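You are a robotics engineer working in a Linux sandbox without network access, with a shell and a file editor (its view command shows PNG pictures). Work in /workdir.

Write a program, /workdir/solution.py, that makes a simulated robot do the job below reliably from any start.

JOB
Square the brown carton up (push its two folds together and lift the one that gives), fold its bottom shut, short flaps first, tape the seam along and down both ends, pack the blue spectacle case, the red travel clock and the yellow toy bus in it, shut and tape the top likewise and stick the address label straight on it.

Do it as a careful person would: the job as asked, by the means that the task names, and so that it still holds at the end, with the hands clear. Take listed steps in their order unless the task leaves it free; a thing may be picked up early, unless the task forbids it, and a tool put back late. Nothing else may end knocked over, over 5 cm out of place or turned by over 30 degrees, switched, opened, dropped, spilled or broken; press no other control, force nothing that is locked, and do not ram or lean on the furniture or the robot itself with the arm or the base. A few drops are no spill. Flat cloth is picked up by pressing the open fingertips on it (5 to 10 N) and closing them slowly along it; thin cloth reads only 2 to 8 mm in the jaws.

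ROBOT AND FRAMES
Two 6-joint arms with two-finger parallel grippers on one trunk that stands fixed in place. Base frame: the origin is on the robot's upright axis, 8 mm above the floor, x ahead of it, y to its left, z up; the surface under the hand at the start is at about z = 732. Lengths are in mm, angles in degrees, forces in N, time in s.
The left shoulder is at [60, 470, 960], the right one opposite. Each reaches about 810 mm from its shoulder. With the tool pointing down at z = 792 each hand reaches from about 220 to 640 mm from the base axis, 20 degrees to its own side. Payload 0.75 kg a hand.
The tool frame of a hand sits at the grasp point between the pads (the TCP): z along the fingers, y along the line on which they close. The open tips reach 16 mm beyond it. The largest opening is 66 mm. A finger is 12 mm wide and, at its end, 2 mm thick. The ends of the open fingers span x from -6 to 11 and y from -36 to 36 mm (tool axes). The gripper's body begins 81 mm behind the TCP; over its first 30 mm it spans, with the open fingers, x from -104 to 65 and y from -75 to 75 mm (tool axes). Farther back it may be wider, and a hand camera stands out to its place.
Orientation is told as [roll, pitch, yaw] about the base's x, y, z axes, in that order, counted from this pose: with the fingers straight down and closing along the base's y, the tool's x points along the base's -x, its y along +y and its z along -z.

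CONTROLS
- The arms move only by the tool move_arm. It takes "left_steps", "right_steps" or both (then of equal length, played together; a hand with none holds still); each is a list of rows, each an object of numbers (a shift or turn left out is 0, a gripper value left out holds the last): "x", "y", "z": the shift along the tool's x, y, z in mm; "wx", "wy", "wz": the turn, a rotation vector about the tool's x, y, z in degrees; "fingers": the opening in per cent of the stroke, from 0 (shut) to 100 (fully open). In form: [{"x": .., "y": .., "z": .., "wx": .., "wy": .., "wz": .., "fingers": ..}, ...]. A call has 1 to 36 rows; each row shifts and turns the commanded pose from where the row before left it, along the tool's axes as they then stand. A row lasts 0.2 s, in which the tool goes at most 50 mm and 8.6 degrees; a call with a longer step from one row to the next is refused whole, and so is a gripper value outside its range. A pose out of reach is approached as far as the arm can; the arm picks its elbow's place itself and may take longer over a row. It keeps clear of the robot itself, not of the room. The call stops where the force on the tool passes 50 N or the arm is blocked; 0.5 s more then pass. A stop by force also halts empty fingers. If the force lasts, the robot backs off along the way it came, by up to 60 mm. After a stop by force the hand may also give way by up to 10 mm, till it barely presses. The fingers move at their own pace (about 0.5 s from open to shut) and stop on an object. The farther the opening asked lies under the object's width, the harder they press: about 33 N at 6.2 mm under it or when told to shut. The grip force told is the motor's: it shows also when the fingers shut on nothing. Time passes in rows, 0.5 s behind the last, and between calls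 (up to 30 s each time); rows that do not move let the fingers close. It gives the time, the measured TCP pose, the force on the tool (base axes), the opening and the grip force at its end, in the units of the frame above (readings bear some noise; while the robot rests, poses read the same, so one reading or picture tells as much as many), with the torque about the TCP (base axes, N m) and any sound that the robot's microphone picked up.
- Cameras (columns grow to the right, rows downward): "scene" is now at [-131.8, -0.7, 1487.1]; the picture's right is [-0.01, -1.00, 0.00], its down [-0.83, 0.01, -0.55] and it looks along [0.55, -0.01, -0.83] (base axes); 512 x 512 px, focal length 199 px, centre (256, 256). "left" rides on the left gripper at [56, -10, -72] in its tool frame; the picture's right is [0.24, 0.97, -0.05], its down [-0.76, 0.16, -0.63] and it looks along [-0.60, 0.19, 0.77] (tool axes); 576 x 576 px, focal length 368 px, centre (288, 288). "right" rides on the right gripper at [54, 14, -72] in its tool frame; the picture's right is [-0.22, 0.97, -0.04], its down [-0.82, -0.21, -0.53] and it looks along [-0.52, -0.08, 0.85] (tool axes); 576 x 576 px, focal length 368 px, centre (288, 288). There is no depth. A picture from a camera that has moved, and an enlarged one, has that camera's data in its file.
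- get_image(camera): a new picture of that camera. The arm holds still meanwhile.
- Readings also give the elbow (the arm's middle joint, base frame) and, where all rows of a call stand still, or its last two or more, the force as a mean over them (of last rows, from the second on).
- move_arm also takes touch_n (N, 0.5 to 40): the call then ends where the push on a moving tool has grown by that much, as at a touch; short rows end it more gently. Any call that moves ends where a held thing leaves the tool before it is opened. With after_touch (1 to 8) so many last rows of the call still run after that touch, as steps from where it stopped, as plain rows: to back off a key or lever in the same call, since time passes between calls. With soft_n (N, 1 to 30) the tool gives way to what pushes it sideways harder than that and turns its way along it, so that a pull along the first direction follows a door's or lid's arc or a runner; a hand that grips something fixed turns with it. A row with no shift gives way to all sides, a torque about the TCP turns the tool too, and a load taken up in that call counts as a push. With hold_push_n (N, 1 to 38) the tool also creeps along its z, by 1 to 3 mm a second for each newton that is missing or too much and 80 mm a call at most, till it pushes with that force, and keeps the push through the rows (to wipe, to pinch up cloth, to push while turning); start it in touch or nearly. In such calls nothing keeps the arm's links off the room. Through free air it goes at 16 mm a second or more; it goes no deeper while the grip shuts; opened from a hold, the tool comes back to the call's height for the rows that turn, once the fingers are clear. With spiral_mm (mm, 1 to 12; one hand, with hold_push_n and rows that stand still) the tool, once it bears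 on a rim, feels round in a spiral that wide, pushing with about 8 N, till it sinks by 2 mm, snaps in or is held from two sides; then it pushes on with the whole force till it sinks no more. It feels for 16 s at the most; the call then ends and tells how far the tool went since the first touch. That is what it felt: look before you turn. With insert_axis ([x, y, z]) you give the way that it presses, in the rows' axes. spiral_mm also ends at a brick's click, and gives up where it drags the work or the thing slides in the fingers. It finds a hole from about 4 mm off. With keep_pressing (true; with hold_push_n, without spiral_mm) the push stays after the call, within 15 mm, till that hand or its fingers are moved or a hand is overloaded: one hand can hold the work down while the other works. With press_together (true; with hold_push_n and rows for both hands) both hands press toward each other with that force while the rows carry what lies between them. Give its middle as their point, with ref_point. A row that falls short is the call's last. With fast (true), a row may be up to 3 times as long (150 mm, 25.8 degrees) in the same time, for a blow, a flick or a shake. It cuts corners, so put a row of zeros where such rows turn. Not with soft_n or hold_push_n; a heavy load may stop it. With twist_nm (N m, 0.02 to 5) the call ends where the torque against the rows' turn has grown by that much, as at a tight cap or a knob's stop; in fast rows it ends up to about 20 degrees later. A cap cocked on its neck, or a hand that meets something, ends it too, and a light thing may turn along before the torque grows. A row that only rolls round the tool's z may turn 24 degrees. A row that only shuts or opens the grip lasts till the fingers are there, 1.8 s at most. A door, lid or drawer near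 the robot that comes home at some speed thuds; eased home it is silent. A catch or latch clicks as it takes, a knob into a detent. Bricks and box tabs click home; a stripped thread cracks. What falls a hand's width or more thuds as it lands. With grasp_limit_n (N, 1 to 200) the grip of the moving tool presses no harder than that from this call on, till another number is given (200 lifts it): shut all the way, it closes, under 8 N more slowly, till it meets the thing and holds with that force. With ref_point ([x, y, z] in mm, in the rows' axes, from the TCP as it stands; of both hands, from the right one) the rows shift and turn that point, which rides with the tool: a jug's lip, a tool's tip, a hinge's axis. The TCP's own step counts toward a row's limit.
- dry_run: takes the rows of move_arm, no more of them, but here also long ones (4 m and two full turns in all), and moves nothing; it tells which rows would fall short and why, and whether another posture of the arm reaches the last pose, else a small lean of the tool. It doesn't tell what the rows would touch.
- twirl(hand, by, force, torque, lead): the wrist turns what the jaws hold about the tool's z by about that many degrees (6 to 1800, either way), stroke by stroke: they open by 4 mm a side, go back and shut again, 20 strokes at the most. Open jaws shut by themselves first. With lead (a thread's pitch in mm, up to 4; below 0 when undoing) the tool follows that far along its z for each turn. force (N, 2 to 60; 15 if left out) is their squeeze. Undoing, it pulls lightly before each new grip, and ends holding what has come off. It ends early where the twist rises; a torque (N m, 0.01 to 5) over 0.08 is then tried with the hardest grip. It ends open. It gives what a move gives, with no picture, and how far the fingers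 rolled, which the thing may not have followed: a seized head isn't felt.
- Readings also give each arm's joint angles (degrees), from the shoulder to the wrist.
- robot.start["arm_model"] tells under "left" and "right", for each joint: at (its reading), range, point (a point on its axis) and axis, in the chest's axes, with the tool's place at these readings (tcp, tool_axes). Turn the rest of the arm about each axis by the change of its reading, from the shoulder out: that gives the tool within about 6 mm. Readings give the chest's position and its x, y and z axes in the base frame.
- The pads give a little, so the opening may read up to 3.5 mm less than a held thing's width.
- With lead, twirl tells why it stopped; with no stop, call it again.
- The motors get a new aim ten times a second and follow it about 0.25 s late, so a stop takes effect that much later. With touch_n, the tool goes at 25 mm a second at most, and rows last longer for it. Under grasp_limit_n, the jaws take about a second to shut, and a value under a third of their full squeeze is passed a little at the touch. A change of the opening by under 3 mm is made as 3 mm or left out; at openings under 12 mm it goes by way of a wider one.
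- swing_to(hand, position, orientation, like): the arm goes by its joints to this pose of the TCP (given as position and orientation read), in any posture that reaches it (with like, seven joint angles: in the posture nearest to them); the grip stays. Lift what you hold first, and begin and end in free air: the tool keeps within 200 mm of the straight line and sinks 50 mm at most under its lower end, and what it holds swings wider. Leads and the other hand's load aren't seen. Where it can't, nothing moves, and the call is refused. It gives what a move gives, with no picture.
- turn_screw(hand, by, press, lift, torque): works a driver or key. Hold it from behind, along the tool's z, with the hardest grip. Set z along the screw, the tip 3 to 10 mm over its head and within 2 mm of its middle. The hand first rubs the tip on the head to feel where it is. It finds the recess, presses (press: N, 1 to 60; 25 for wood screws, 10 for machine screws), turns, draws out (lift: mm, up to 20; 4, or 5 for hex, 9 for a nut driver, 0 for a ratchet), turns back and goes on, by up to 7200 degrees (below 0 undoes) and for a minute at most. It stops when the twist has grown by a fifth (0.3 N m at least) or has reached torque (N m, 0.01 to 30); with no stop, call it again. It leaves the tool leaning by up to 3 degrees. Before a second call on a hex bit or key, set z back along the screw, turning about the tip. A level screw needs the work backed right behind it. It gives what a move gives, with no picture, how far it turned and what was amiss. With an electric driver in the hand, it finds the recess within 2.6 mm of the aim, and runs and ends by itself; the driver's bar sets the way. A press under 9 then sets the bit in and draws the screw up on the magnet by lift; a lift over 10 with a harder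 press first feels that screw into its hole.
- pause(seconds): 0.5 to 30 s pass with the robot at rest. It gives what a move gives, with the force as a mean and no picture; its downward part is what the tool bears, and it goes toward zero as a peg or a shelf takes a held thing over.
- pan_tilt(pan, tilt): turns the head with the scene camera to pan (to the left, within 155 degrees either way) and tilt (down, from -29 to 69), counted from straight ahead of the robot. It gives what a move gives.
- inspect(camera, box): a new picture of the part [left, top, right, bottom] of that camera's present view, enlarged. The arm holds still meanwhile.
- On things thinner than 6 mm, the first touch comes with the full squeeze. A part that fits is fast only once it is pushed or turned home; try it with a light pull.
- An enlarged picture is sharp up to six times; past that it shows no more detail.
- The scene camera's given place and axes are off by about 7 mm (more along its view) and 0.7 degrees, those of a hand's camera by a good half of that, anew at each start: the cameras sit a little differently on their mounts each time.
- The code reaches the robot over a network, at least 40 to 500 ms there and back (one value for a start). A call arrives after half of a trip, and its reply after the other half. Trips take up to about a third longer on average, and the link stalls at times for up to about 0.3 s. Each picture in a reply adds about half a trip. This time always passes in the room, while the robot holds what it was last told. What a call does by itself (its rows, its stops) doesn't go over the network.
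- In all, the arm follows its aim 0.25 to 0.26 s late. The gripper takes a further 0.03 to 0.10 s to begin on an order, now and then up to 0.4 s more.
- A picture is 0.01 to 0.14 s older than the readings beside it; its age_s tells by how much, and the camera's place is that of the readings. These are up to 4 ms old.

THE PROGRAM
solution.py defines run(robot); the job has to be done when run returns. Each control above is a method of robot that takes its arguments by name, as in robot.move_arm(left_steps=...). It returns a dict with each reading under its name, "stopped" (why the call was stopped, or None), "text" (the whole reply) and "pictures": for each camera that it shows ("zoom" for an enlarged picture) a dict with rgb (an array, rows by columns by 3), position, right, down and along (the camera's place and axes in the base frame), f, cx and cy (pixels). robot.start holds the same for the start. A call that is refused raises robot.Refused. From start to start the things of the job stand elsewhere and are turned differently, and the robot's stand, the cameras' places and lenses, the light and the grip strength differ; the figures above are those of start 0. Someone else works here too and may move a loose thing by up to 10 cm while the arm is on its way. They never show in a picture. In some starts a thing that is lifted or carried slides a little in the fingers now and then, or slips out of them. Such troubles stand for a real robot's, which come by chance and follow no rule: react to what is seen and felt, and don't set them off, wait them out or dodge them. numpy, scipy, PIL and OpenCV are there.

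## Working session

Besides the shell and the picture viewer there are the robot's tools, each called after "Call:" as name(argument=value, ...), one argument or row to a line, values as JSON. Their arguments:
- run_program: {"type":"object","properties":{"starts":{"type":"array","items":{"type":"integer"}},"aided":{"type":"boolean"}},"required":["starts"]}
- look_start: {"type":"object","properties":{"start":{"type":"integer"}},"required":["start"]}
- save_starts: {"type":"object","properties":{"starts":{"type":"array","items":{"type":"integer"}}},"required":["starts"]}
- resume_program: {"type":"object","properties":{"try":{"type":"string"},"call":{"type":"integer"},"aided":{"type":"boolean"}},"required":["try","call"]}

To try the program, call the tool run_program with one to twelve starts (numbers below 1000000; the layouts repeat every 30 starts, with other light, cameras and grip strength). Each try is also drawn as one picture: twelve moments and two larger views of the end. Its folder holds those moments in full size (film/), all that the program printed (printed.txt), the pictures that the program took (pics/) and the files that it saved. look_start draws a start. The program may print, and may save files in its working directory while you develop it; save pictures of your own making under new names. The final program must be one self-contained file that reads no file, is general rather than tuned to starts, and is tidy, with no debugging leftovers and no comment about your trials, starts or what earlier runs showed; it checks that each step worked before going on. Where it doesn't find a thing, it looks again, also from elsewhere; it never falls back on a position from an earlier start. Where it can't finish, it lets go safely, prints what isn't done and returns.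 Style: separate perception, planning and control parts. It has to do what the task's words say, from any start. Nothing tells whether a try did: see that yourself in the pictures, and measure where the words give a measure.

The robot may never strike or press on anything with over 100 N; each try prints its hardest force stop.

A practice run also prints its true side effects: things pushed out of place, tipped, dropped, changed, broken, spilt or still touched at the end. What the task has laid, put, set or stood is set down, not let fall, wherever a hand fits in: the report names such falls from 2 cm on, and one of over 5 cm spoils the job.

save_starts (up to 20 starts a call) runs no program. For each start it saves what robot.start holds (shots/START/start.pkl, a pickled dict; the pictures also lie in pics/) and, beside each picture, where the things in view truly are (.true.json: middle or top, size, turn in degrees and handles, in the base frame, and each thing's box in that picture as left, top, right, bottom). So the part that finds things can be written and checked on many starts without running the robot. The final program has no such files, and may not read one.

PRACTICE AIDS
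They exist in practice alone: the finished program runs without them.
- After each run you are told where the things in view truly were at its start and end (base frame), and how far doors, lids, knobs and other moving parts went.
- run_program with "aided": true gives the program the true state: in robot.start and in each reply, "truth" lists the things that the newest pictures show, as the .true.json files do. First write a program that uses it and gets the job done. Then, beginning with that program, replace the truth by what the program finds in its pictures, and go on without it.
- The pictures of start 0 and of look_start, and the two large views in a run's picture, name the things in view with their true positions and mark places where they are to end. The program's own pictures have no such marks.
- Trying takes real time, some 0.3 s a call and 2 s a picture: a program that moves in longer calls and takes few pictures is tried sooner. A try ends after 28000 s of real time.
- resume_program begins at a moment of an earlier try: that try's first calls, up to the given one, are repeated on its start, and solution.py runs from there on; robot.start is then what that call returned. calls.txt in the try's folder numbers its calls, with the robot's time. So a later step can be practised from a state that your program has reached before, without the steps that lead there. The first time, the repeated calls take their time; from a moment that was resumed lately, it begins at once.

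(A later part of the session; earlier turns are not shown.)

View /workdir/tmp/m.png

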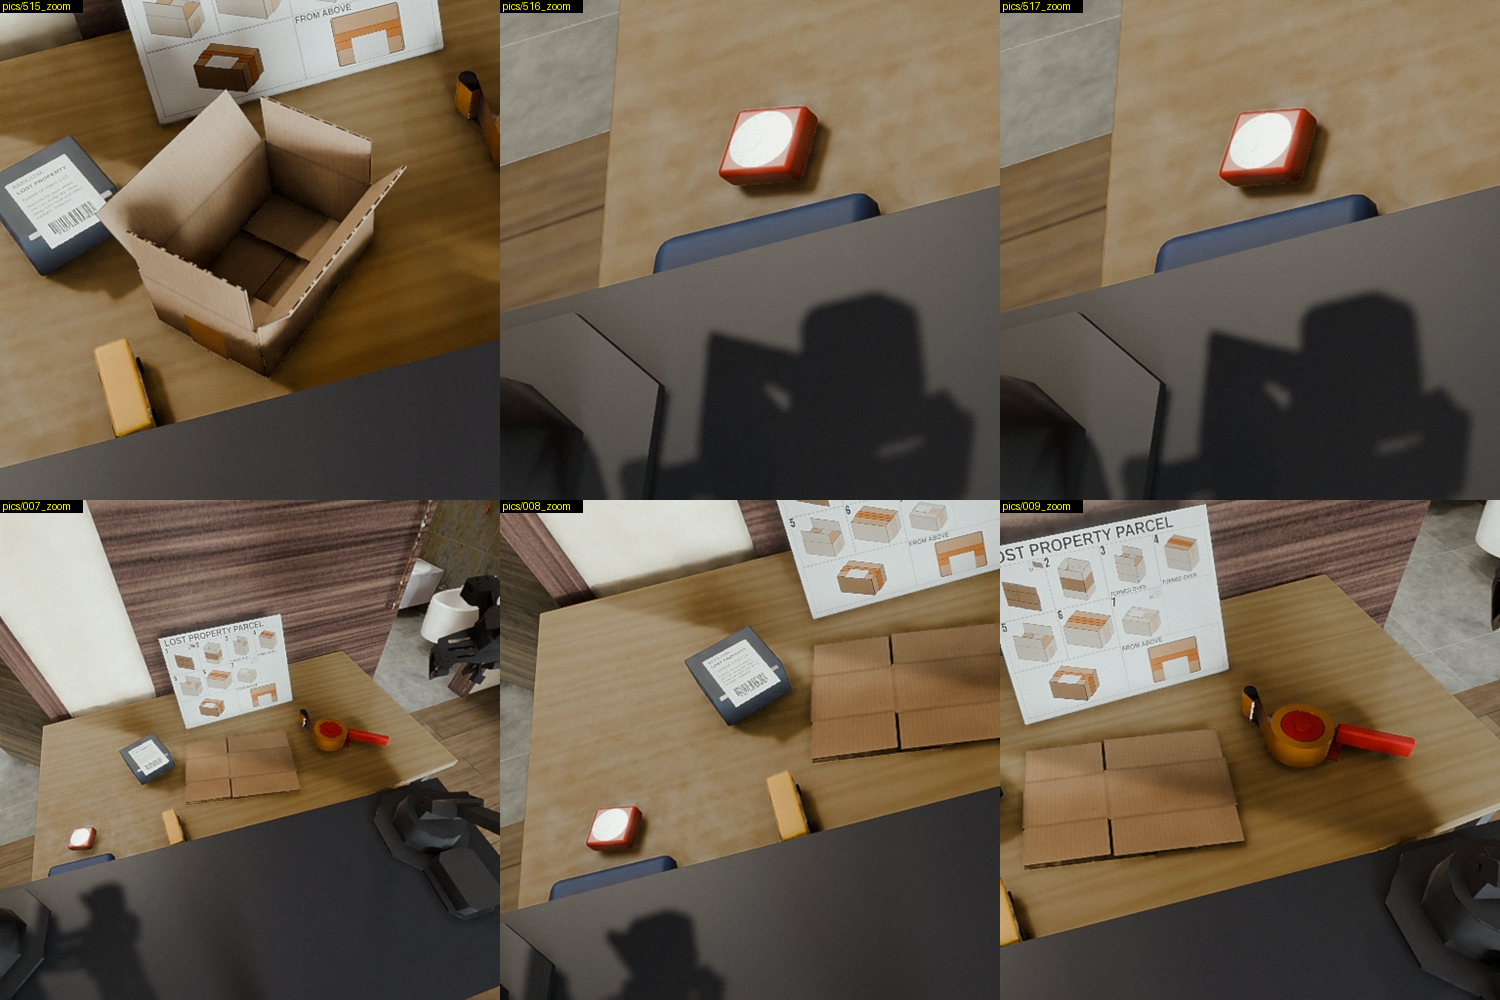

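```bash
cd /workdir; cat > tmp/e.py <<'EOF'
import sys; sys.path.insert(0,'/workdir/dev')
from sub import *
sub('i_', "at_first - 2 + frame.gap(start)[0] / 4, berth)", "at_first - 2 + np.dot(frame.gap(start), (0.25, 1)), berth)")
sub('i_', "itertools.product((12, 5, -3),", "itertools.product((7, -3),")
EOF
python3 tmp/e.py; cd dev; OMP_NUM_THREADS=1 python3 t231.py | grep -v "^   \[" | tail -9; grep -n "ROBOT_PLATE =\|ARM_BASES =" -A2 ../src/b_robot.py; grep -n "== \|Once\|found" ../runs/136_start172/log.txt | tail -22
cat > t232.py <<'EOF'
from cp import *
lib.log=lambda *a:None
job=load_job('136_start172','spread_flaps'); sc=job.scene; c=sc.carton
for k,t in sc.things.items(): print(k.name,f0(t.pose.p),round(t.pose.yaw),f0(t.size))
for x in (214,210,206,202,198,190,180):
    for k,v in {CASE:(x,353,89),CLOCK:(299,363,169),BUS:(257,120,8)}.items(): sc.things[k]=sc.things[k]._replace(pose=upright(v[0],v[1],sc.table,v[2]))
    t=sc.things[CASE]
    a,b=plan_pull(sc,t),plan_pull(sc.imagined(without=CLOCK),t)
    print(x,'grasp',round(plan_item_grasp(sc,t).slack,2),'pull',round(a.slack,2),a and f0(a.option[0].pose.p-t.pose.p),'w/o clock',round(b.slack,2),b and f0(b.option[0].pose.p-t.pose.p),'aside',plan_aside(sc,sc.things[CLOCK]).slack)
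EOF
time OMP_NUM_THREADS=1 python3 t232.py
```

```text
base [374, -109, 747] goal [-17, 5, 0] 12.0 0.73 []
 stage [-17, 5, 0] 12 2 2.2222222222222223
[([0, 0], 4), ([-39, 8], 8), ([-44, 8], 13), ([-48, 7], 26), ([-53, 6], 39), ([-57, 5], 52), ([-17, 5], 12)] 1.0
base [407, -112, 747] goal [-49, -11, 0] 6.0 0.25 []
 stage [-29, -6, 0] 4 2 1.5116109420307353
[([0, 0], -6), ([-7, -2], -3), ([-15, -3], -1), ([-22, -5], 1), ([-29, -6], 4)] 1.0
base [383, -111, 747] goal [-41, 9, 0] 7.0 0.73 []
 stage [-41, 9, 0] 7 2 1.4848137385916826
[([0, 0], -8), ([-60, 7], 10), ([-70, 8], 26), ([-81, 8], 41), ([-91, 9], 57), ([-101, 9], 72), ([-41, 9], 12)] 1.0
18:ROBOT_PLATE = Box(upright(0, 0, 0, 0), vec(-300, -700, 800), vec(175, 700, 837))
19:ARM_BASES = [Box(upright(60, 470 * sign, 835, 45), vec(-88, -88, 0), vec(88, 88, 80)) for sign in SIDES.values()]
20-HAND_BLOCKS = [((-22, -75, -113), (15, 75, -81)),   # in tool axes: rail, motor, bracket, camera
21-               ((-46, -30, -185), (25, 30, -105)),
318:found travel clock ([355, 327, 754], -7, np.float64(1.19))
319:PRINT Once more, since the spectacle case had to be pulled nearer.
322:found spectacle case ([200, 356, 758], -90, np.float64(0.83))
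345:PRINT Once more, since the spectacle case had to be pulled nearer.
348:found spectacle case ([258, 352, 759], -94, np.float64(1.22))
363:found spectacle case ([429, 378, 758], -68, np.float64(1.27))
364:PRINT Once more, since the spectacle case had to be laid ready.
367:found spectacle case ([429, 378, 758], -68, np.float64(1.28))
391:found toy bus ([250, 179, 760], 11, np.float64(1.04))
413:found travel clock ([355, 327, 754], -7, np.float64(1.19))
434:== pack done #430 t=1068
493:== shut_top done #495 t=1216
496:found tape gun ([447, -447, 768], 54, np.float64(1.15))
550:PRINT Once more, since the right hand has missed or lost what it was to hold.
553:found tape gun ([581, -416, 768], 126, np.float64(1.19))
556:found tape gun ([582, -416, 768], 126, np.float64(1.23))
559:found tape gun ([581, -417, 768], 126, np.float64(1.15))
573:PRINT Once more, since the tape gun was not at its place.
576:found tape gun ([444, -453, 768], 57, np.float64(1.14))
584:== tape_top done #558 t=1396
589:found address label ([482, 164, 778], 26, np.float64(1.16))
611:== stick_label done #589 t=1523
leaflet [668, -162, 740] 6 [150, 420, 264]
table [533, -118, 740] 7 [700, 1272, 0]
address label [482, 164, 740] 26 [114, 76, 75]
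spectacle case [201, 356, 740] -90 [153, 55, 35]
travel clock [291, 365, 740] -11 [55, 55, 26]
toy bus [254, 179, 740] 12 [92, 37, 40]
tape gun [375, -583, 740] 54 [304, 121, 55]
214 grasp 0.0 pull 0.0 Choice(option=None, slack=0.0) w/o clock 0.6 [56, 21, 0] aside 1.0
210 grasp 0.0 pull 0.0 Choice(option=None, slack=0.0) w/o clock 0.51 [46, -39, 0] aside 1.0
206 grasp 0.0 pull 0.0 Choice(option=None, slack=0.0) w/o clock 0.43 [60, 0, 0] aside 1.0
202 grasp 0.0 pull 0.0 Choice(option=None, slack=0.0) w/o clock 0.21 [100, 0, 0] aside 1.0
198 grasp 0.0 pull 0.0 Choice(option=None, slack=0.0) w/o clock 0.0 Choice(option=None, slack=0.0) aside 1.0
190 grasp 0.0 pull 0.0 Choice(option=None, slack=0.0) w/o clock 0.0 Choice(option=None, slack=0.0) aside 1.0
180 grasp 0.0 pull 0.0 Choice(option=None, slack=0.0) w/o clock 0.0 Choice(option=None, slack=0.0) aside 1.0
real	0m4.745s
user	0m4.658s
sys	0m0.063s
```

```bash
cd /workdir/dev; sed -n 318,346p ../runs/136_start172/log.txt | cut -c1-170; cat > t232b.py <<'EOF'
from cp import *
lib.log=lambda *a:None
job=load_job('136_start172','spread_flaps'); sc=job.scene; c=sc.carton
room=Room('left',sc.fixtures(),0)
for x in (210,200,190,180,170):
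  for y in (353,200):
    p=vec(x,y,sc.table+35); radial=heading(p+(30,0,0)-Kinematics('left').shoulder); r=[]
    for lean in (20,30,10,40,0,-10,-20,-30):
        for turn in (30,0,-30,60,-60,90,-90):
            for roll in (0,60,-60,90,-90,120,-120):
                ax=tool_axes(radial-turn,lean,roll)
                r.append((round(room.slack([tip_pose(q,ax) for q in (p+30*UP,p,p+(60,0,0))]),2),lean,turn,roll))
    print(x,y,[tuple(map(float,k)) for k in sorted(r)[::-1][:5]])
EOF
time OMP_NUM_THREADS=1 python3 t232b.py; grep -n "CASE = " -A8 ../src/e_things.py
```

```text
found travel clock ([355, 327, 754], -7, np.float64(1.19))
PRINT Once more, since the spectacle case had to be pulled nearer.
#328 t=876 view look<look_for  [450.0, -44.0, 792.0] -47.0 89
fits [np.float64(0.83)]
found spectacle case ([200, 356, 758], -90, np.float64(0.83))
#330 drag L [201,357,777] sf[-1,-1,-2] F[0,1,1] w0
#331 advance L [201,357,777] sf[0,-1,-2] F[0,0,1] w0
#332 advance L [201,357,777] sf[0,-1,-3] F[1,0,0] w0
#333 advance L [201,357,777] sf[0,-1,-4] F[0,0,1] w0
#334 advance L [201,357,777] sf[0,-1,-4] F[1,1,2] w0
#335 advance L [201,357,777] sf[0,-1,-5] F[1,-1,1] w0
#336 advance L [200,357,776] sf[0,-1,-5] F[2,-1,1] w0
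#337 advance L [200,357,776] sf[0,-1,-6] F[0,0,1] w0
#338 advance L [200,357,776] sf[0,-1,-7] F[0,0,1] w0
#339 advance L [200,357,776] sf[0,-1,-8] F[0,0,1] w0
#340 advance L [200,357,776] sf[0,-1,-9] F[1,0,1] w0
#341 advance L [203,358,775] sf[4,-2,-9] F[-6,0,13] w0
#342 advance L [215,357,775] sf[1,-1,-9] F[-3,0,6] w0
#343 advance L [222,357,775] sf[1,-1,-9] F[-3,0,5] w0
#344 advance L [230,356,775] sf[0,0,-9] F[-5,1,12] w0
#345 advance L [239,356,775] sf[-1,0,-9] F[-2,0,5] w0
#346 advance L [244,356,775] sf[1,0,-9] F[-6,1,14] w0
#347 advance L [255,356,775] sf[-2,0,-9] F[-4,0,7] w0
#348 advance L [261,356,775] sf[0,0,-9] F[-5,1,12] w0
#349 advance L [261,356,775] sf[-1,0,-9] F[-3,0,8] w0
#350 advance L [261,356,775] sf[-1,0,-10] F[-6,2,14] w0
#351 drag L [263,356,812] sf[-1,0,-8] F[0,0,-1] w0
PRINT Once more, since the spectacle case had to be pulled nearer.
#354 t=906 view look<look_for  [450.0, -44.0, 792.0] -47.0 89
210 353 [(2.74, -30.0, 0.0, 60.0), (2.74, -30.0, 0.0, -120.0), (2.62, -30.0, -30.0, 60.0), (2.6, -30.0, -30.0, 90.0), (2.58, -30.0, -30.0, -60.0)]
210 200 [(2.79, -30.0, -30.0, 60.0), (2.79, -30.0, -30.0, -120.0), (2.77, -30.0, -60.0, -90.0), (2.74, 30.0, 90.0, 120.0), (2.74, 30.0, 90.0, -60.0)]
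200 353 [(1.93, -30.0, -30.0, 90.0), (1.93, -30.0, -30.0, -90.0), (1.93, -30.0, -60.0, 120.0), (1.9, -30.0, 0.0, -120.0), (1.9, -30.0, -60.0, -60.0)]
200 200 [(1.95, -30.0, -30.0, 60.0), (1.95, -30.0, -30.0, -120.0), (1.95, -30.0, -60.0, -90.0), (1.94, -30.0, -60.0, 90.0), (1.92, 30.0, 90.0, 120.0)]
190 353 [(1.11, -30.0, -60.0, 120.0), (1.1, -30.0, -60.0, -60.0), (1.08, -30.0, -30.0, 90.0), (1.08, -30.0, -30.0, -90.0), (1.04, -30.0, 0.0, -120.0)]
190 200 [(1.12, -30.0, -60.0, 90.0), (1.12, -30.0, -60.0, -90.0), (1.1, -30.0, -30.0, 60.0), (1.1, -30.0, -30.0, -120.0), (1.09, 40.0, 90.0, 120.0)]
180 353 [(0.26, -30.0, -60.0, 120.0), (0.26, -30.0, -60.0, -60.0), (0.24, -30.0, -30.0, 90.0), (0.24, -30.0, -30.0, -90.0), (0.18, -30.0, -30.0, -120.0)]
180 200 [(0.29, -30.0, -60.0, 90.0), (0.29, -30.0, -60.0, -90.0), (0.27, 40.0, 90.0, 120.0), (0.27, 30.0, 90.0, 120.0), (0.27, 30.0, 90.0, -60.0)]
170 353 [(0.0, 40.0, 60.0, 90.0), (0.0, 40.0, 60.0, 60.0), (0.0, 40.0, 60.0, 0.0), (0.0, 40.0, 30.0, 120.0), (0.0, 40.0, 30.0, 90.0)]
170 200 [(0.0, 40.0, 0.0, 120.0), (0.0, 40.0, 0.0, 90.0), (0.0, 40.0, 0.0, 60.0), (0.0, 40.0, 0.0, 0.0), (0.0, 40.0, 0.0, -60.0)]
32:CASE = Kind('spectacle case', [rounded_block((-76, -27.4, 0), (76, 27.4, 36), 14)],
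33-            {'glossy_blue': grid((-55, -20, 20, 55), (-14, 14), (34,))}, np.arange(-90, 90, 10), 0.75, varies=True)
34-CLOCK = Kind('travel clock', [drum(0, 0, 23.5, 26), rounded_block((-27.3, -27.3, 0), (27.3, 27.3, 26), 5)],
35-             {'pale': drum(0, 0, 14, 26)[::4], 'red': grid((-23, 23), (-23, 23), (24,))},
36-             np.arange(-45, 45, 15), 0.7, varies=True)
37-BUS = Kind('toy bus', [drum(x, 9, 9, 17, 21) @ rot_x(90).T for x in (-30, 30)]
38-           + [rounded_block((-50, -18.5, 6), (50, 18.5, 40), 4)],
39-           {'dark': grid((-33, -27, 27, 33), (-20,), (9,)), 'warm': grid((-35, 0, 35), (-9, 9), (40,))},
40-           np.arange(-180, 180, 10), 0.8, varies=True)
real	0m3.558s
user	0m3.404s
sys	0m0.100s
```

```bash
cd /workdir; cat > tmp/e.py <<'EOF'
import sys; sys.path.insert(0,'/workdir/dev')
from sub import *
sub('i_', '''    options = (tool_axes(radial - SIDES[side] * turn, lean, roll)
               for lean, turn, roll in around((20, 30, 10, 40, 50), (30, 0, -30), (0, 60, -60)))
''', '''    outward = cos(heading(end.p - start.p) - radial) > 0.5
    leans = (-20, -30, -10, 10, 20, 30, 40) if outward else (20, 30, 10, 40, 50, -15, -30)
    options = (tool_axes(radial - SIDES[side] * turn, lean, roll)
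               for lean, turn, roll in around(leans, (30, 0, -30), (0, 60, -60)))
''')
between('n_', '    def check_unmoved(', '    def survey(', '''    def check_unmoved(self, planned, free_hands=SIDES, shear=0):
        """With the hands in place, make sure that the carton is where it was; gives it as it is seen.

        If they had to stand back for that just before, that look has to do wherever they hide it."""
        just_seen, self.hid_carton = self.hid_carton, False
        if just_seen:
            seen = self.scene.look_at_carton(planned, shear) or planned
        else:
            seen = self.find_carton(planned, free_hands, shear=shear)
            self.hid_carton = self.stood_back
        moved, turned = seen.tube.gap(planned.tube) if shear else seen.base.gap(planned.base)
        if moved > 10 or turned > 8 or self.hid_carton:
            raise Mishap('the carton was not seen where it had been')
        return seen

''')
sub('n_', "self.held, self.stood_back = {}, False", "self.held, self.stood_back, self.hid_carton = {}, False, False")
sub('p_', "self.check_unmoved(self.find_carton(carton, shear=0).base, carton.base)", "self.check_unmoved(carton)")
sub('p_', '''        carton = self.find_carton(planned, shear=0)
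        self.check_unmoved(carton.base, planned.base)
        grips, carton = self.take_folds(grips, carton)
''', '''        grips, carton = self.take_folds(grips, self.check_unmoved(planned))
''')
sub('q_', "self.check_unmoved(self.find_carton(carton).tube, carton.tube)", "self.check_unmoved(carton, shear=10)")
sub('q_', "self.check_unmoved(self.find_carton(carton, shear=0).base, carton.base)", "self.check_unmoved(carton)", 3)
sub('r_', "self.check_unmoved(self.find_carton(carton, ['left'], shear=0).base, carton.base)", "self.check_unmoved(carton, ['left'])")
EOF
python3 tmp/e.py; grep -n "check_unmoved" src/*.py; cd dev; OMP_NUM_THREADS=1 python3 t232.py | tail -7; sed -n '/^def plan_long_flaps/,/^def plan_spreading/p' ../src/j_plan_flaps.py; grep -n "^def \|^class \|^[A-Z_, ]* =" ../src/j_plan_flaps.py | head -60
```

```text
src/n_hands.py:123:    def check_unmoved(self, planned, free_hands=SIDES, shear=0):
src/p_job.py:48:        self.check_unmoved(carton)
src/p_job.py:149:        grips, carton = self.take_folds(grips, self.check_unmoved(planned))
src/q_job.py:21:        self.check_unmoved(carton, shear=10)
src/q_job.py:51:        self.check_unmoved(carton)
src/q_job.py:73:        self.check_unmoved(carton)
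src/q_job.py:150:        self.check_unmoved(carton)
src/r_job.py:67:        self.check_unmoved(carton, ['left'])
214 grasp 0.0 pull 0.0 Choice(option=None, slack=0.0) w/o clock 1.0 [60, 0, 0] aside 1.0
210 grasp 0.0 pull 0.0 Choice(option=None, slack=0.0) w/o clock 1.0 [60, 0, 0] aside 1.0
206 grasp 0.0 pull 0.0 Choice(option=None, slack=0.0) w/o clock 0.81 [60, 0, 0] aside 1.0
202 grasp 0.0 pull 0.0 Choice(option=None, slack=0.0) w/o clock 0.75 [60, 0, 0] aside 1.0
198 grasp 0.0 pull 0.0 Choice(option=None, slack=0.0) w/o clock 0.88 [60, 0, 0] aside 1.0
190 grasp 0.0 pull 0.0 Choice(option=None, slack=0.0) w/o clock 0.78 [56, -21, 0] aside 1.0
180 grasp 0.0 pull 0.0 Choice(option=None, slack=0.0) w/o clock 0.28 [190, 0, 0] aside 1.0
def plan_long_flaps(carton, boxes):
    """The hands push the long flaps down from opposite sides, so that the carton stays where it is."""
    plan = choose_ways(functools.partial(long_strokes, carton), boxes, 0)
    ahead = carton.flaps[BACK] - carton.flaps[FRONT]
    return in_turn(plan, carton, 'left' if ahead > 0 else 'right') if abs(ahead) > 20 else plan


def plan_first_long_flap(carton, boxes, holder):
    """One hand keeps its short flap down, which would jam the long ones, while the other folds its long flap.

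    The holder's fingers lie so flat that they bear on the end wall, which holds the carton in place."""
    def ways(side):
        if side == holder:
            for lean in (68, 62, 56, 50, 44):
                above, down = pressing(carton.rim.at((-84 * sign, 34 * sign, (lean - 70) / 2)),
                                       tool_axes(inward(carton.base, side), lean), 26, -8 * UP, 95)
                yield [above, down, down._replace(push=NO_PUSH), above]
        else:
            for along in (60, 40, 20, 0):
                yield from long_strokes(carton, side, -along)

    sign = SIDES[holder]
    return in_turn(choose_ways(ways, boxes, 26), carton, holder)


def plan_spreading(carton, boxes):
5:SHORT_FLAPS = {'left': LEFT, 'right': RIGHT}
6:LONG_FLAPS = {'left': BACK, 'right': FRONT}
7:PINCH_DEPTH = 27.0
8:HOLD = 19.0                         # the force with which a hand holds the carton down
9:HALF_SHUT = 58.0                    # where a short flap rests that has been pushed in but not pinched
10:SPREAD, FOLDED = -38.0, 47.0        # where the long flaps rest for packing, and once they have been folded down
13:def inward(frame, side):
18:class Flap:
50:def over_short_flap(carton, side):
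56:def over_long_flap(carton, side, leans, cants):
62:def plan_shearing(carton, boxes, beyond):
81:def plan_short_flaps(carton, boxes, pinching=SIDES):
97:def plan_one_short_flap(carton, boxes, side):
108:def long_strokes(carton, side, along=0.0):
116:def in_turn(plan, carton, holder):
126:def plan_long_flaps(carton, boxes):
133:def plan_first_long_flap(carton, boxes, holder):
151:def plan_spreading(carton, boxes):
162:def pressing(spot, axes, width, push, height=60):
166:def plan_seam_hold(carton, boxes):
173:def plan_side_hold(carton, boxes):
180:def stepping_off(hold):
190:GUN_WEIGHT, CARTON_WEIGHT, ITEM_WEIGHT = 4.7, 1.0, 0.8
191:GUN_LEANS = (38, 35)    # of the fingers on the handle, for the wrist to follow the whole seam
192:DROOPED = 58            # the lean at which the handle meets the hand, if the grip is too weak for the gun's weight
195:def gun_grasp(lean=GUN_LEANS[0]):
200:def gun_load(grasp):
205:class Track(namedtuple('Track', 'x z normal pitch off', defaults=[0.0])):
210:    FORCES = {90: 7.0, 0: 11.0, -90: 9.0}
211:    GIVE = 4.0      # of carton and jaws under these forces
239:BESIDE_RIGHT_END = Track(END, -10, 90, 6, 45)
240:ONTO_RIGHT_END = [Track(END, -56, 90, 6, off) for off in (30, 8)]
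242:UP_AND_OVER = [[Track(END, -56, 90, 6), Track(END, -39, 90, 6)],
247:ON_AND_DOWN = [[Track(15, BOARD, 0, 0), Track(-35, BOARD, 0, -14)],
251:CUTS = [Track(-END, -58, -90, pitch) for pitch in (-34, -26)]      # tilted back, the gun sets its blade on the tape
252:BACK_OVER = [Track(-END, -54, -90, -36, 16), Track(-END, 15, -90, -34, 20), Track(-END - 15, BOARD, 0, -26, 35),
256:def taping_slack(carton, boxes, seat):
262:def plan_gun_halt(scene, seat):
270:def plan_end_view(carton, boxes):
276:def site_slacks(scene, carton, boxes):
288:def taping_slacks(scene, carton, boxes):
299:def closing_slacks(scene, carton, boxes):
306:def plan_towing(carton, site, boxes):
323:TWISTS = (9, -9)
326:class Squeeze(namedtuple('Squeeze', 'frame axes')):
346:def squeezing_axes(side):
360:def pivots(carton, site):
370:def plan_squeeze(frames, boxes, twists=()):
391:def plan_carrying(carton, site, boxes):
```

```bash
cd /workdir; grep -l "shut_top done" runs/1[2-4]*/log.txt | wc -l; grep -c "long flaps jam" runs/1[2-4]*/printed.txt | grep -v ":0"; cd dev; cat > t227.py <<'EOF'
from cp import *
lib.log=lambda *a:None
for r in sorted(glob.glob('/workdir/runs/1[34]*/cp_pack.pkl')):
    try: job=load_job(r.split('/')[-2],'pack')
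    except Exception as e: continue
    sc=job.scene; c=sc.carton._replace(flaps=vec(*[{FRONT:-33,BACK:-33,LEFT:92,RIGHT:58}[k] for k in range(4)]))
    p=plan_first_long_flap(c,sc.boxes(),'right')
    try: e=load_job(r.split('/')[-2],'shut_top').scene.carton; mv=f0(e.base.gap(c.base))
    except Exception: mv=None
    print(r.split('/')[-2],f0(c.base.p[:2]),round(c.base.yaw),round(p.slack,2),p and round(np.degrees(np.arccos(-p.option['right'][0].pose.R[2,2]))),p and round(c.base.local(p.option['left'][4].pose.at(TIP))[0]),mv)
EOF
OMP_NUM_THREADS=1 python3 t227.py; sed -n 18,60p ../src/j_plan_flaps.py; sed -n 108,124p ../src/j_plan_flaps.py; sed -n 162,165p ../src/j_plan_flaps.py
```

```text
35
runs/149_start227/printed.txt:2
132_start100 [398, -95] -45 1.0 68 60 [12, 1]
132_start102 [397, -90] -46 1.0 68 60 [19, 7]
132_start103 [382, -85] -48 1.0 68 60 [13, 2]
132_start105 [335, -119] -51 1.0 68 60 [18, 2]
132_start106 [399, -90] -43 1.0 68 60 [21, 2]
132_start108 [350, -136] -51 0.72 68 40 [5, 0]
132_start90 [395, -92] -46 1.0 68 60 [7, 2]
132_start92 [395, -97] -44 1.0 68 60 [6, 1]
132_start95 [387, -116] -45 1.0 68 60 [12, 2]
132_start98 [419, -85] -44 1.0 68 60 [15, 6]
132_start99 [349, -131] -51 1.0 68 60 [3, 0]
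136_start153 [348, -76] -47 1.0 68 60 [12, 1]
136_start154 [395, -101] -47 1.0 68 60 [15, 4]
136_start156 [447, -74] -45 1.0 56 40 [8, 0]
136_start157 [400, -95] -44 1.0 68 60 [3, 1]
136_start172 [403, -92] -49 0.69 68 60 [5, 0]
136_start173 [397, -93] -44 1.0 68 60 [10, 0]
136_start174 [429, -91] -44 0.59 68 40 [10, 1]
136_start176 [365, -121] -40 1.0 68 60 [7, 0]
140_start181 [340, -137] -52 1.0 68 60 [8, 1]
140_start189 [355, -112] -50 1.0 68 60 [7, 0]
140_start191 [352, -126] -44 1.0 68 60 [10, 1]
140_start194 [404, -90] -46 1.0 68 60 [9, 0]
140_start197 [394, -84] -47 1.0 68 60 [9, 2]
140_start199 [400, -102] -44 1.0 68 60 [29, 0]
140_start201 [352, -134] -51 0.69 68 40 [11, 1]
140_start205 [399, -93] -48 1.0 68 60 [8, 0]
140_start207 [398, -92] -45 1.0 68 60 [16, 5]
140_start209 [398, -98] -49 0.77 68 60 [28, 8]
class Flap:
    """One free flap of the standing carton, to be bent inward (sense 1) or outward (-1) by a fingertip.

    The fingertip is so far along the hinge from its middle. The open tube's short flaps need a long lever,
    since their edges have to wedge it square."""

    def __init__(self, carton, k, sense, along=0.0):
        self.hinge = carton._replace(corner=90).hinge(k) @ upright(along, 0, 0, 0)
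        self.rest, self.sense = carton.flaps[k], sense
        self.length, self.radius = (LENGTH, 46.0) if k in (FRONT, BACK) else (WIDTH, 37.0 if carton.under else 52.0)

    def spot(self, angle, off=0.0):
        """Where the fingertip touches the flap at some angle, or stands off it."""
        return self.hinge.at(rot_x(-angle) @ (0, -BOARD / 2 - self.sense * (BOARD + off), self.radius))

    def push(self, angle):
        """The force that holds it there. The crease is elastic at first and then yields."""
        moment = np.clip(0.049 * self.sense * (angle - self.rest), 0, max(0.31 + 0.018 * self.sense * angle, 0))
        return self.hinge.R @ rot_x(-angle) @ EY * self.sense * moment * self.length / self.radius

    def stroke(self, angles):
        """Spots and pushes that come down beside the flap and bend it through some angles.

        A flap that leans against the stroke is first carried upright by its edge."""
        leaning = max(-self.sense * self.rest, 0)
        out, low = 25 + FLAP * sin(leaning), FLAP * cos(leaning) - 26
        way = [((out, 70 if self.sense > 0 and leaning < 10 else 100), NO_PUSH), ((out, low), NO_PUSH),
               ((out - 12, low + 2), NO_PUSH), ((14, self.radius), self.push(0))]
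        return ([(self.hinge.at((0, -self.sense * beside, height)), push) for (beside, height), push in way]
                + [(self.spot(angle), self.push(angle)) for angle in angles])


def over_short_flap(carton, side):
    """Tool axes with the jaws closing along the seam."""
    return [tool_axes(inward(carton.base, side), lean, SIDES[side] * roll)
            for lean, roll in around((14, 20, 8, 26), (-90, 90))]


def over_long_flap(carton, side, leans, cants):
    """Tool axes that lean in from a hand's end of the carton, and a little from its side."""
    return [carton.base.R @ rot_x(-SIDES[side] * cant) @ tool_axes(90 - 90 * SIDES[side], lean)
            for lean, cant in around(leans, cants)]

def long_strokes(carton, side, along=0.0):
    """Ways in which a hand can fold its long flap down, pushing it so far along the seam from its middle."""
    flap = Flap(carton, LONG_FLAPS[side], 1, along)
    spots = flap.stroke((15, 30, 45, 60, 75, 92)) + [(flap.spot(55, 6), NO_PUSH), (flap.spot(65, 70), NO_PUSH)]
    for axes in over_long_flap(carton, side, (35, 40, 28), (12, 22)):
        yield [Goal(tip_pose(spot, axes), 0, push) for spot, push in spots]


def in_turn(plan, carton, holder):
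    """A plan in which one hand goes first, and then holds the carton down against the other's push."""
    if not plan:
        return plan
    first, second = plan.option[holder], plan.option[OTHER[holder]]
    hold = first[-3]._replace(push=carton.base.R @ (0, -2 * SIDES[holder], -HOLD))
    return plan._replace(option={holder: first[:-2] + [hold] * (len(second) - 3) + first[-2:],
                                 OTHER[holder]: second[:1] * (len(first) - 3) + second})

def pressing(spot, axes, width, push, height=60):
    return [Goal(tip_pose(spot + height * UP, axes), width), Goal(tip_pose(spot, axes), width, push)]
```

```bash
cd /workdir/dev; sed -n 276,304p ../src/j_plan_flaps.py; cat > t227.py <<'EOF'
from cp import *
lib.log=lambda *a:None
job=load_job('148_start317','tape_bottom'); sc=job.scene
for k,t in sc.things.items(): print(k.name,f0(t.pose.p),round(t.pose.yaw),f0(t.size))
c0=sc.carton; print(f0(c0.base.p),c0.base.yaw)
for x,y,yaw in ((395,-130,-44),(405,-130,-42),(395,-110,-44),(395,-90,-44),(330,-150,-50)):
    c=c0._replace(base=upright(x,y,sc.table,yaw),under=True,flaps=vec(*[{FRONT:-33,BACK:-33,LEFT:92,RIGHT:58}[k] for k in range(4)]))
    p=plan_first_long_flap(c,sc.boxes(),'right')
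    print(f0(c.base.p[:2]),round(c.base.yaw),round(p.slack,2),p and round(np.degrees(np.arccos(-p.option['right'][0].pose.R[2,2]))),p and round(c.base.local(p.option['left'][4].pose.at(TIP))[0]))
    R=Room('right',sc.boxes(),26)
    for lean in (68,56,44):
      for turn in (0,-20,20):
        a,d=pressing(c.rim.at((84,-34,(lean-70)/2)),tool_axes(inward(c.base,'right')+turn,lean),26,-8*UP,95)
        q=[R.arm.inverse(g.pose) for g in (a,d)]; print('    ',lean,turn,[round(R.arm.margin(k)) for k in q],[(round(R.gaps(k).min()),int(R.gaps(k).argmin())) for k in q],end='')
      print()
EOF
OMP_NUM_THREADS=1 python3 t227.py; cd ..; python3 dev/mont.py 3 600 runs/149_start227/pics/{415,455,497}_zoom.png
```

```text
def site_slacks(scene, carton, boxes):
    """What has to hold for the carton to be set down at a new place, and taken up again.

    At need, one corner may jut out a little."""
    if carton.base is not scene.carton.base:
        points = carton.outline()
        yield scene.edge_distance(points[points[:, 2] < carton.base.p[2] + 10]).min() / 50 + 0.7
        yield Blocks(boxes).gaps(points).min() / 18 - 0.2
        yield scene.overhang.distance(points).min() / 25 - 0.3
    yield (1 if carton.lying else 2) * plan_squeeze(pivots(carton, carton._replace(lying=False))[:1], boxes).slack


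def taping_slacks(scene, carton, boxes):
    """What has to hold for the carton to be taped where it stands, with the gun's face in view, and taken away."""
    yield (heading(BESIDE_RIGHT_END.gun(carton).at(ROLLER) - EYE) - carton.base.yaw) / 8 - 0.25
    yield from site_slacks(scene, carton, boxes)
    yield taping_slack(carton, boxes, gun_grasp())
    if scene.gun_droops or carton.base is not scene.carton.base:
        yield 2 * taping_slack(carton, boxes, gun_grasp(DROOPED))
    yield plan_seam_hold(carton, boxes).slack
    yield plan_side_hold(carton, boxes).slack


def closing_slacks(scene, carton, boxes):
    """The same for it to be folded shut first."""
    yield from taping_slacks(scene, carton, boxes)
    yield plan_short_flaps(carton, boxes).slack
    yield plan_long_flaps(carton, boxes).slack

leaflet [667, -274, 752] -6 [150, 420, 264]
table [543, -208, 752] -5 [700, 1272, 0]
address label [553, 53, 752] 31 [114, 76, 75]
spectacle case [403, 325, 752] -113 [155, 56, 38]
travel clock [492, 279, 752] 18 [59, 59, 26]
toy bus [321, 333, 752] -119 [91, 36, 38]
tape gun [318, -593, 752] 39 [304, 121, 55]
[365, -85, 752] -44.7
[395, -130] -44 1.0 68 40
     68 0 [16, 23] [(156, 6), (95, 6)]     68 -20 [34, 40] [(141, 6), (69, 6)]     68 20 [-3, 4] [(142, 0), (99, 0)]
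     56 0 [22, 31] [(167, 6), (107, 6)]     56 -20 [40, 45] [(155, 6), (80, 6)]     56 20 [4, 14] [(176, 0), (118, 6)]
     44 0 [29, 40] [(179, 6), (115, 6)]     44 -20 [45, 52] [(169, 6), (96, 6)]     44 20 [14, 25] [(200, 6), (128, 6)]
[405, -130] -42 0.97 68 40
     68 0 [13, 19] [(160, 10), (97, 6)]     68 -20 [31, 37] [(145, 6), (75, 6)]     68 20 [-10, -3] [(127, 0), (83, 0)]
     56 0 [19, 28] [(172, 6), (110, 6)]     56 -20 [37, 45] [(157, 6), (86, 6)]     56 20 [-1, 9] [(162, 0), (119, 0)]
     44 0 [26, 37] [(185, 6), (123, 6)]     44 -20 [42, 52] [(170, 6), (100, 6)]     44 20 [10, 21] [(201, 0), (132, 6)]
[395, -110] -44 1.0 68 60
     68 0 [17, 23] [(169, 6), (105, 6)]     68 -20 [36, 41] [(151, 6), (86, 6)]     68 20 [-3, 3] [(143, 0), (99, 0)]
     56 0 [23, 32] [(179, 6), (121, 7)]     56 -20 [41, 47] [(166, 6), (96, 6)]     56 20 [4, 14] [(177, 0), (132, 6)]
     44 0 [30, 40] [(191, 6), (132, 6)]     44 -20 [46, 54] [(179, 6), (111, 6)]     44 20 [13, 25] [(213, 6), (141, 6)]
[395, -90] -44 1.0 68 60
     68 0 [18, 24] [(178, 0), (118, 6)]     68 -20 [37, 42] [(162, 6), (96, 10)]     68 20 [-4, 1] [(143, 0), (99, 0)]
     56 0 [24, 32] [(193, 6), (135, 7)]     56 -20 [43, 48] [(178, 6), (113, 6)]     56 20 [4, 13] [(178, 0), (135, 0)]
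     44 0 [30, 40] [(204, 6), (148, 7)]     44 -20 [47, 56] [(191, 7), (127, 6)]     44 20 [13, 24] [(202, 2), (143, 1)]
[330, -150] -50 0.97 68 60
     68 0 [27, 31] [(136, 7), (58, 7)]     68 -20 [41, 28] [(136, 7), (57, 7)]     68 20 [12, 21] [(147, 7), (85, 6)]
     56 0 [34, 35] [(149, 7), (71, 7)]     56 -20 [48, 36] [(149, 7), (70, 7)]     56 20 [20, 30] [(159, 7), (94, 7)]
     44 0 [41, 41] [(164, 7), (88, 7)]     44 -20 [54, 46] [(164, 7), (87, 7)]     44 20 [28, 34] [(172, 7), (103, 7)]
```

View /workdir/tmp/m.png

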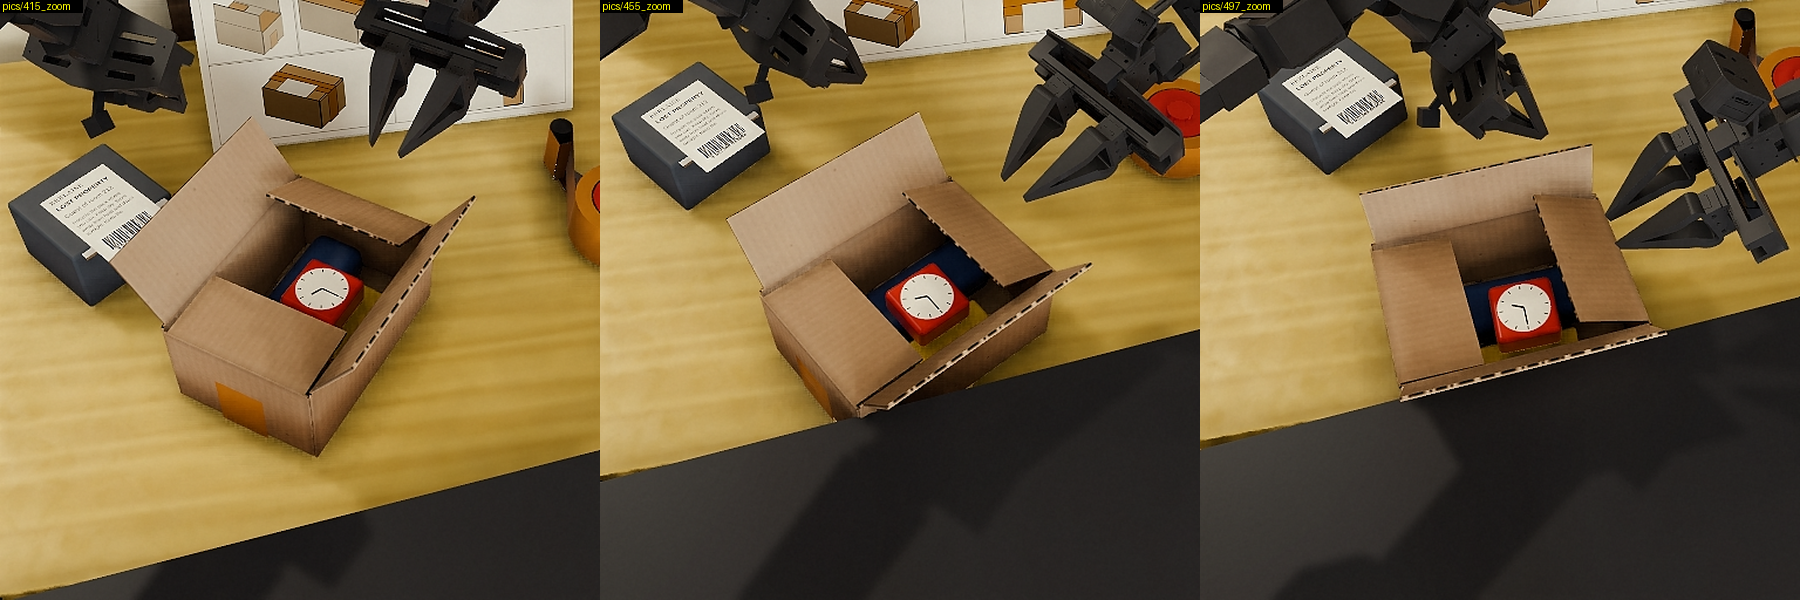

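```bash
cd /workdir/dev; sed -n 60,80p sim.py; python3 - <<'EOF'
s=open('sim.py').read()
if 'JIT' not in s:
    s=s.replace("d=DB[st]; sc=job.scene; z=d['z']\n","""d=DB[st]; sc=job.scene; z=d['z']
    if os.environ.get('JIT'):
        r=np.random.default_rng(int(os.environ['JIT'])*100+st); off=r.normal(0,6,2); tw=r.normal(0,.8); d=dict(d)
        for n,v in d.items():
            if n.isupper() or n=='carton': p=rot_z(tw)@vec(v[0],v[1],0); d[n]=[*(p[:2]+off+r.normal(0,2,2)),v[2]+tw+r.normal(0,.5),*v[3:]]
""")
    open('sim.py','w').write(s)
EOF
export OMP_NUM_THREADS=1; time JIT=1 timeout 560 python3 sim.py : all 2>&1 | cut -c1-220
```

```text
        N=[n for n,_ in Job.STEPS]; lo,hi=names[0].split(':'); names=N[N.index(lo) if lo else 0:N.index(hi)+1 if hi else None]
    if names[0]!='get_ready': [job.rig.swing(h,PARKED[h]) for h in SIDES]
    for n in names:
        try: (getattr(job,n) if hasattr(job,n) else lambda:getattr(lib,n)(job))(); lib.log('==',n,f0(job.scene.carton.base.p[:2]),round(job.scene.carton.base.yaw))
        except Trouble as e: out=f'TROUBLE {e} @'+'>'.join(f.name for f in traceback.extract_tb(e.__traceback__)[1:] if f.name!='attempts'); break
    c=job.scene.carton.base
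    return f'{st} {time.time()-t:.0f}s sim{job.rig.robot.rows*.2:.0f} {f0([*c.p[:2],c.yaw])} {" ".join(SAID)} {out} '+'; '.join(dict.fromkeys(job.rig.robot.notes))
if __name__=='__main__':
    import multiprocessing as mp
    S=range(30) if sys.argv[2]=='all' else eval(sys.argv[2]+',')
    for r in (map(one,S) if V else mp.Pool(2).imap(one,S)): print(r,flush=True)
0 12s sim1005 [395, -90, -44]   
1 24s sim1193 [365, -170, -44]   
2 14s sim1086 [410, -110, -39]   
3 25s sim1129 [365, -170, -39]   
4 20s sim1104 [395, -90, -44]   
5 16s sim1083 [395, -150, -44]   
6 12s sim984 [425, -70, -44]   
7 11s sim1026 [395, -90, -44]   
8 17s sim980 [440, -70, -44]   
9 46s sim1193 [335, -230, -44]   
10 12s sim1076 [395, -90, -44]   
11 28s sim1161 [350, -130, -44]   
12 10s sim1035 [395, -90, -44]   
13 11s sim1082 [395, -90, -44]   
14 10s sim1050 [395, -90, -44]   
15 43s sim1078 [335, -130, -54]  TROUBLE there is no room for the hands @stick_label>lay_label>take_label>needed 
16 17s sim1124 [395, -90, -44]   HIT left label pack>pack_item>pick_up>straddle>sinks_to; HIT left label pack>pack_item>pick_up>grasp>grip; HIT left label pack>pack_item>pick_up>shift
17 15s sim1078 [380, -130, -44]   
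18 25s sim1216 [415, -230, -44]   
19 12s sim1074 [395, -90, -44]   
20 16s sim1107 [425, -90, -44]   
21 16s sim1190 [335, -130, -44]   
22 12s sim1121 [395, -90, -44]   
23 12s sim1081 [395, -90, -44]   
24 17s sim1087 [425, -90, -44]   
25 11s sim1052 [380, -110, -44]   
26 18s sim1116 [365, -110, -44]   
27 12s sim1131 [365, -110, -44]   
28 10s sim1042 [395, -90, -44]   
29 13s sim1107 [395, -90, -44]   
real	4m21.250s
user	8m27.373s
sys	0m0.240s
```

```bash
cd /workdir/dev; sed -n 85,129p ../src/k_plan_pack.py; cat > ../tmp/d15.py <<'EOF'
_tl=Labelling.stick_label
def stick_label2(job):
    sc=job.scene; c=sc.carton; import pickle
    print2=__import__('builtins').print
    print2('label',f0(sc.things[LABEL].pose.p),sc.things[LABEL].pose.yaw,'carton',f0(c.base.p),c.base.yaw)
    print2([round(float(v),2) for v in labelling_slacks(sc,c,sc.boxes())])
    pickle.dump(({k.name:(t.pose.p,t.pose.yaw) for k,t in sc.things.items()},c.base.p,c.base.yaw),open('/workdir/tmp/s15.pkl','wb'))
    room=Room('left',[b for b in sc.boxes() if b.low[2]!=48],30)
    for g in LABEL_GRIPS[:40] if 'LABEL_GRIPS' in globals() else []:
        qs=[room.arm.inverse(p) for p in g.taking(sc)]
        print2(g,round(min(map(room.arm.margin,qs))),round(min(room.gaps(q).min() for q in qs)),round(laying_slack(c,sc.boxes(),g),2))
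Labelling.stick_label=stick_label2
EOF
export OMP_NUM_THREADS=1; time JIT=1 timeout 560 python3 sim.py : 15 ../tmp/d15.py 2>&1 | cut -c1-220
```

```text
    def leaving(self, place):
        return self.poses(place, ((0, 5), (-30, 5), (-45, 20), (-60, 70)))


def plan_label(scene, carton, boxes):
    others = [box for box in boxes if box.pose is not scene.feeder.pose]
    at_feeder = Room('left', others + [carton.box, scene.top()], 30)

    def slacks(grip):
        yield at_feeder.slack(grip.taking(scene))
        yield laying_slack(carton, boxes, grip)

    return best_of((LabelGrip(*values) for values in around(either_way(45, 15), (65, 58), (90, -90))), least(slacks))


def laying_slack(carton, boxes, grip):
    place = carton.rim @ LABEL_PLACE
    return Room('left', boxes, 0).slack(grip.laying(place) + grip.leaving(place))


def plan_smoothing(carton, boxes):
    """Tool axes with which both right fingertips reach all over the label."""
    room = Room('right', boxes, 50)
    spots = (carton.rim @ LABEL_PLACE).at(np.outer((-0.5, 0.5), LABEL_LENGTH * EX))
    return best_of((tool_axes(carton.base.yaw + 180 - turn, lean, roll) for turn, (lean, roll) in
                    around((0, 25), ((15, 180), (45, 0), (25, 180)))),
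                   lambda axes: room.slack([tip_pose(spot, axes) for spot in spots]))


def filling_slacks(scene, carton, boxes):
    """What has to hold for the carton to be packed, shut and taped where it stands."""
    spread = carton._replace(flaps=vec(SPREAD, 0, SPREAD, 0))
    yield from site_slacks(scene, spread, boxes)
    yield best_of(PACKING_LEANS, lambda lean: packing_slack(carton, boxes, scene.things[CASE], lean)).slack
    yield plan_spreading(carton, boxes).slack
    yield from closing_slacks(scene, spread, boxes)


def labelling_slacks(scene, carton, boxes):
    yield from site_slacks(scene, carton, boxes)
    yield plan_smoothing(carton, boxes).slack
    yield plan_label(scene, carton, boxes).slack


label [538, -190, 747] -20.355474606711944 carton [335, -130, 747] -54.0
[2.0, 4.34, 0.0]
15 29s sim1073 [335, -130, -54]   
real	0m29.425s
user	0m29.273s
sys	0m0.103s
```

```bash
cd /workdir/dev; cat > t15.py <<'EOF'
import sys; sys.argv=sys.argv[:1]
from sim import *
job=make(15); sc=job.scene
T,p,yaw=pickle.load(open('/workdir/tmp/s15.pkl','rb'))
for k in list(sc.things): sc.things[k]=sc.things[k]._replace(pose=upright(*T[k.name][0],T[k.name][1]))
sc.taken|=set(ITEMS)
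c=sc.carton=sc.carton._replace(base=upright(*p,yaw),lying=False,corner=89.,flaps=np.full(4,90.),under=True)
try: c=sc.carton=c._replace(full=True)
except Exception as e: print(e)
boxes=sc.boxes(); others=[b for b in boxes if b.pose is not sc.feeder.pose]
room=Room('left',others+[c.box,sc.top()],30)
for lean in (65,58,52):
  for turn in (-60,-45,-30,-15,0,15,30,45,60):
    s=''
    for roll in (90,-90):
        g=LabelGrip(turn,lean,roll); qs=[room.arm.inverse(x) for x in g.taking(sc)]; G=np.array([room.gaps(q) for q in qs])
        s+=f'   {roll} margin {[round(room.arm.margin(q)) for q in qs]} gap {G.min():.0f}@{G.min(0).argmin()} lay {laying_slack(c,boxes,g):.1f}'
    print(lean,turn,s)
n=0
for b in sites(sc.table):
    s=c._replace(base=b); v=least(functools.partial(labelling_slacks,sc,boxes=boxes))(s)
    if v>0:
        n+=1
        if n<8: print(f0(b.p),b.yaw,round(v,2),plan_carrying(c,s,boxes).slack)
print(n)
EOF
time OMP_NUM_THREADS=1 python3 t15.py
```

```text
Got unexpected field names: ['full']
65 -60    90 margin [2, 1, -35, -31, -11, 4] gap -4@9 lay 0.0   -90 margin [-24, -30, -30, -29, -28, -19] gap -27@9 lay 0.0
65 -45    90 margin [9, 11, -4, -5, 3, -2] gap -10@9 lay 0.1   -90 margin [-22, -28, -28, -27, -26, -16] gap -42@9 lay 0.0
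65 -30    90 margin [0, 2, -4, -4, -3, -2] gap -31@9 lay 0.8   -90 margin [-20, -27, -27, -26, -24, -14] gap -60@9 lay 0.0
65 -15    90 margin [18, 8, -14, -12, -1, 18] gap -54@9 lay 0.3   -90 margin [-19, -26, -26, -25, -23, -12] gap -60@9 lay 0.5
65 0    90 margin [-18, -26, -26, -25, -23, -12] gap -61@9 lay 0.6   -90 margin [-7, -26, -26, -25, -23, -12] gap -61@9 lay 0.5
65 15    90 margin [-19, -26, -26, -25, -23, -12] gap -61@9 lay 0.7   -90 margin [2, 8, -10, -8, 1, 7] gap -48@9 lay 0.3
65 30    90 margin [-20, -27, -27, -26, -24, -14] gap -63@9 lay -0.3   -90 margin [0, 2, -5, -5, -4, -3] gap -20@9 lay 1.9
65 45    90 margin [-22, -28, -28, -27, -26, -16] gap -48@9 lay -0.9   -90 margin [10, 12, -4, -2, 6, 8] gap -12@9 lay 3.5
65 60    90 margin [-25, -30, -30, -29, -28, -19] gap -50@9 lay 0.0   -90 margin [11, -2, -35, -34, -15, 10] gap -5@9 lay 2.6
58 -60    90 margin [4, 1, -32, -31, -13, 11] gap 2@9 lay 0.0   -90 margin [-23, -28, -28, -27, -26, -17] gap -27@9 lay 0.0
58 -45    90 margin [3, -4, -4, -2, 7, 10] gap -10@9 lay 0.0   -90 margin [-20, -26, -25, -25, -23, -14] gap -36@9 lay 0.0
58 -30    90 margin [-2, -4, 0, 1, 1, 5] gap -32@9 lay 0.0   -90 margin [-17, -23, -23, -22, -21, -12] gap -50@9 lay 0.0
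58 -15    90 margin [19, 8, -22, -21, -6, 8] gap -44@9 lay 0.0   -90 margin [-15, -22, -22, -21, -19, -12] gap -47@9 lay 0.0
58 0    90 margin [-14, -22, -22, -21, -19, -12] gap -46@9 lay 0.4   -90 margin [-14, -22, -22, -21, -19, -12] gap -46@9 lay 0.0
58 15    90 margin [-15, -22, -22, -21, -19, -12] gap -49@9 lay 1.8   -90 margin [11, 5, -23, -22, -2, 11] gap -43@9 lay 0.2
58 30    90 margin [-17, -24, -23, -23, -21, -12] gap -53@9 lay 0.6   -90 margin [-3, -5, 0, 2, 1, 5] gap -19@9 lay 1.8
58 45    90 margin [-20, -26, -26, -25, -23, -14] gap -51@9 lay -0.1   -90 margin [8, 9, -6, -4, 6, 10] gap -2@9 lay 3.4
58 60    90 margin [-23, -29, -28, -28, -26, -17] gap -55@9 lay 0.0   -90 margin [11, -2, -33, -32, -19, 8] gap 1@9 lay 2.7
52 -60    90 margin [12, 0, -30, -29, -21, 8] gap 1@9 lay 0.0   -90 margin [-21, -27, -27, -26, -25, -16] gap -28@9 lay 0.0
52 -45    90 margin [10, 10, -8, -7, 4, 15] gap -10@9 lay 0.0   -90 margin [-18, -24, -23, -23, -21, -12] gap -30@9 lay 0.0
52 -30    90 margin [5, 2, -6, -4, 6, 15] gap -32@9 lay 0.0   -90 margin [-14, -21, -21, -20, -18, -12] gap -41@9 lay 0.0
52 -15    90 margin [15, 5, -19, -18, -16, -12] gap -34@9 lay 0.0   -90 margin [-12, -19, -19, -18, -16, -12] gap -36@9 lay 0.0
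52 0    90 margin [-12, -18, -18, -17, -15, -12] gap -33@9 lay 0.3   -90 margin [-12, -18, -18, -17, -15, -12] gap -33@9 lay 0.0
52 15    90 margin [-12, -19, -19, -18, -16, -12] gap -38@9 lay 2.0   -90 margin [17, 8, -19, -18, -16, -4] gap -34@9 lay 0.1
52 30    90 margin [-15, -21, -21, -20, -18, -12] gap -45@9 lay 1.4   -90 margin [5, 2, -5, -3, 7, 14] gap -20@9 lay 1.8
52 45    90 margin [-18, -24, -24, -23, -21, -12] gap -53@9 lay -0.2   -90 margin [10, 10, -10, -8, 3, 15] gap -1@9 lay 3.4
52 60    90 margin [-22, -27, -27, -26, -25, -16] gap -59@9 lay 0.0   -90 margin [10, -3, -31, -30, -28, 5] gap 1@9 lay 2.7
0
real	0m13.014s
user	0m12.927s
sys	0m0.048s
```

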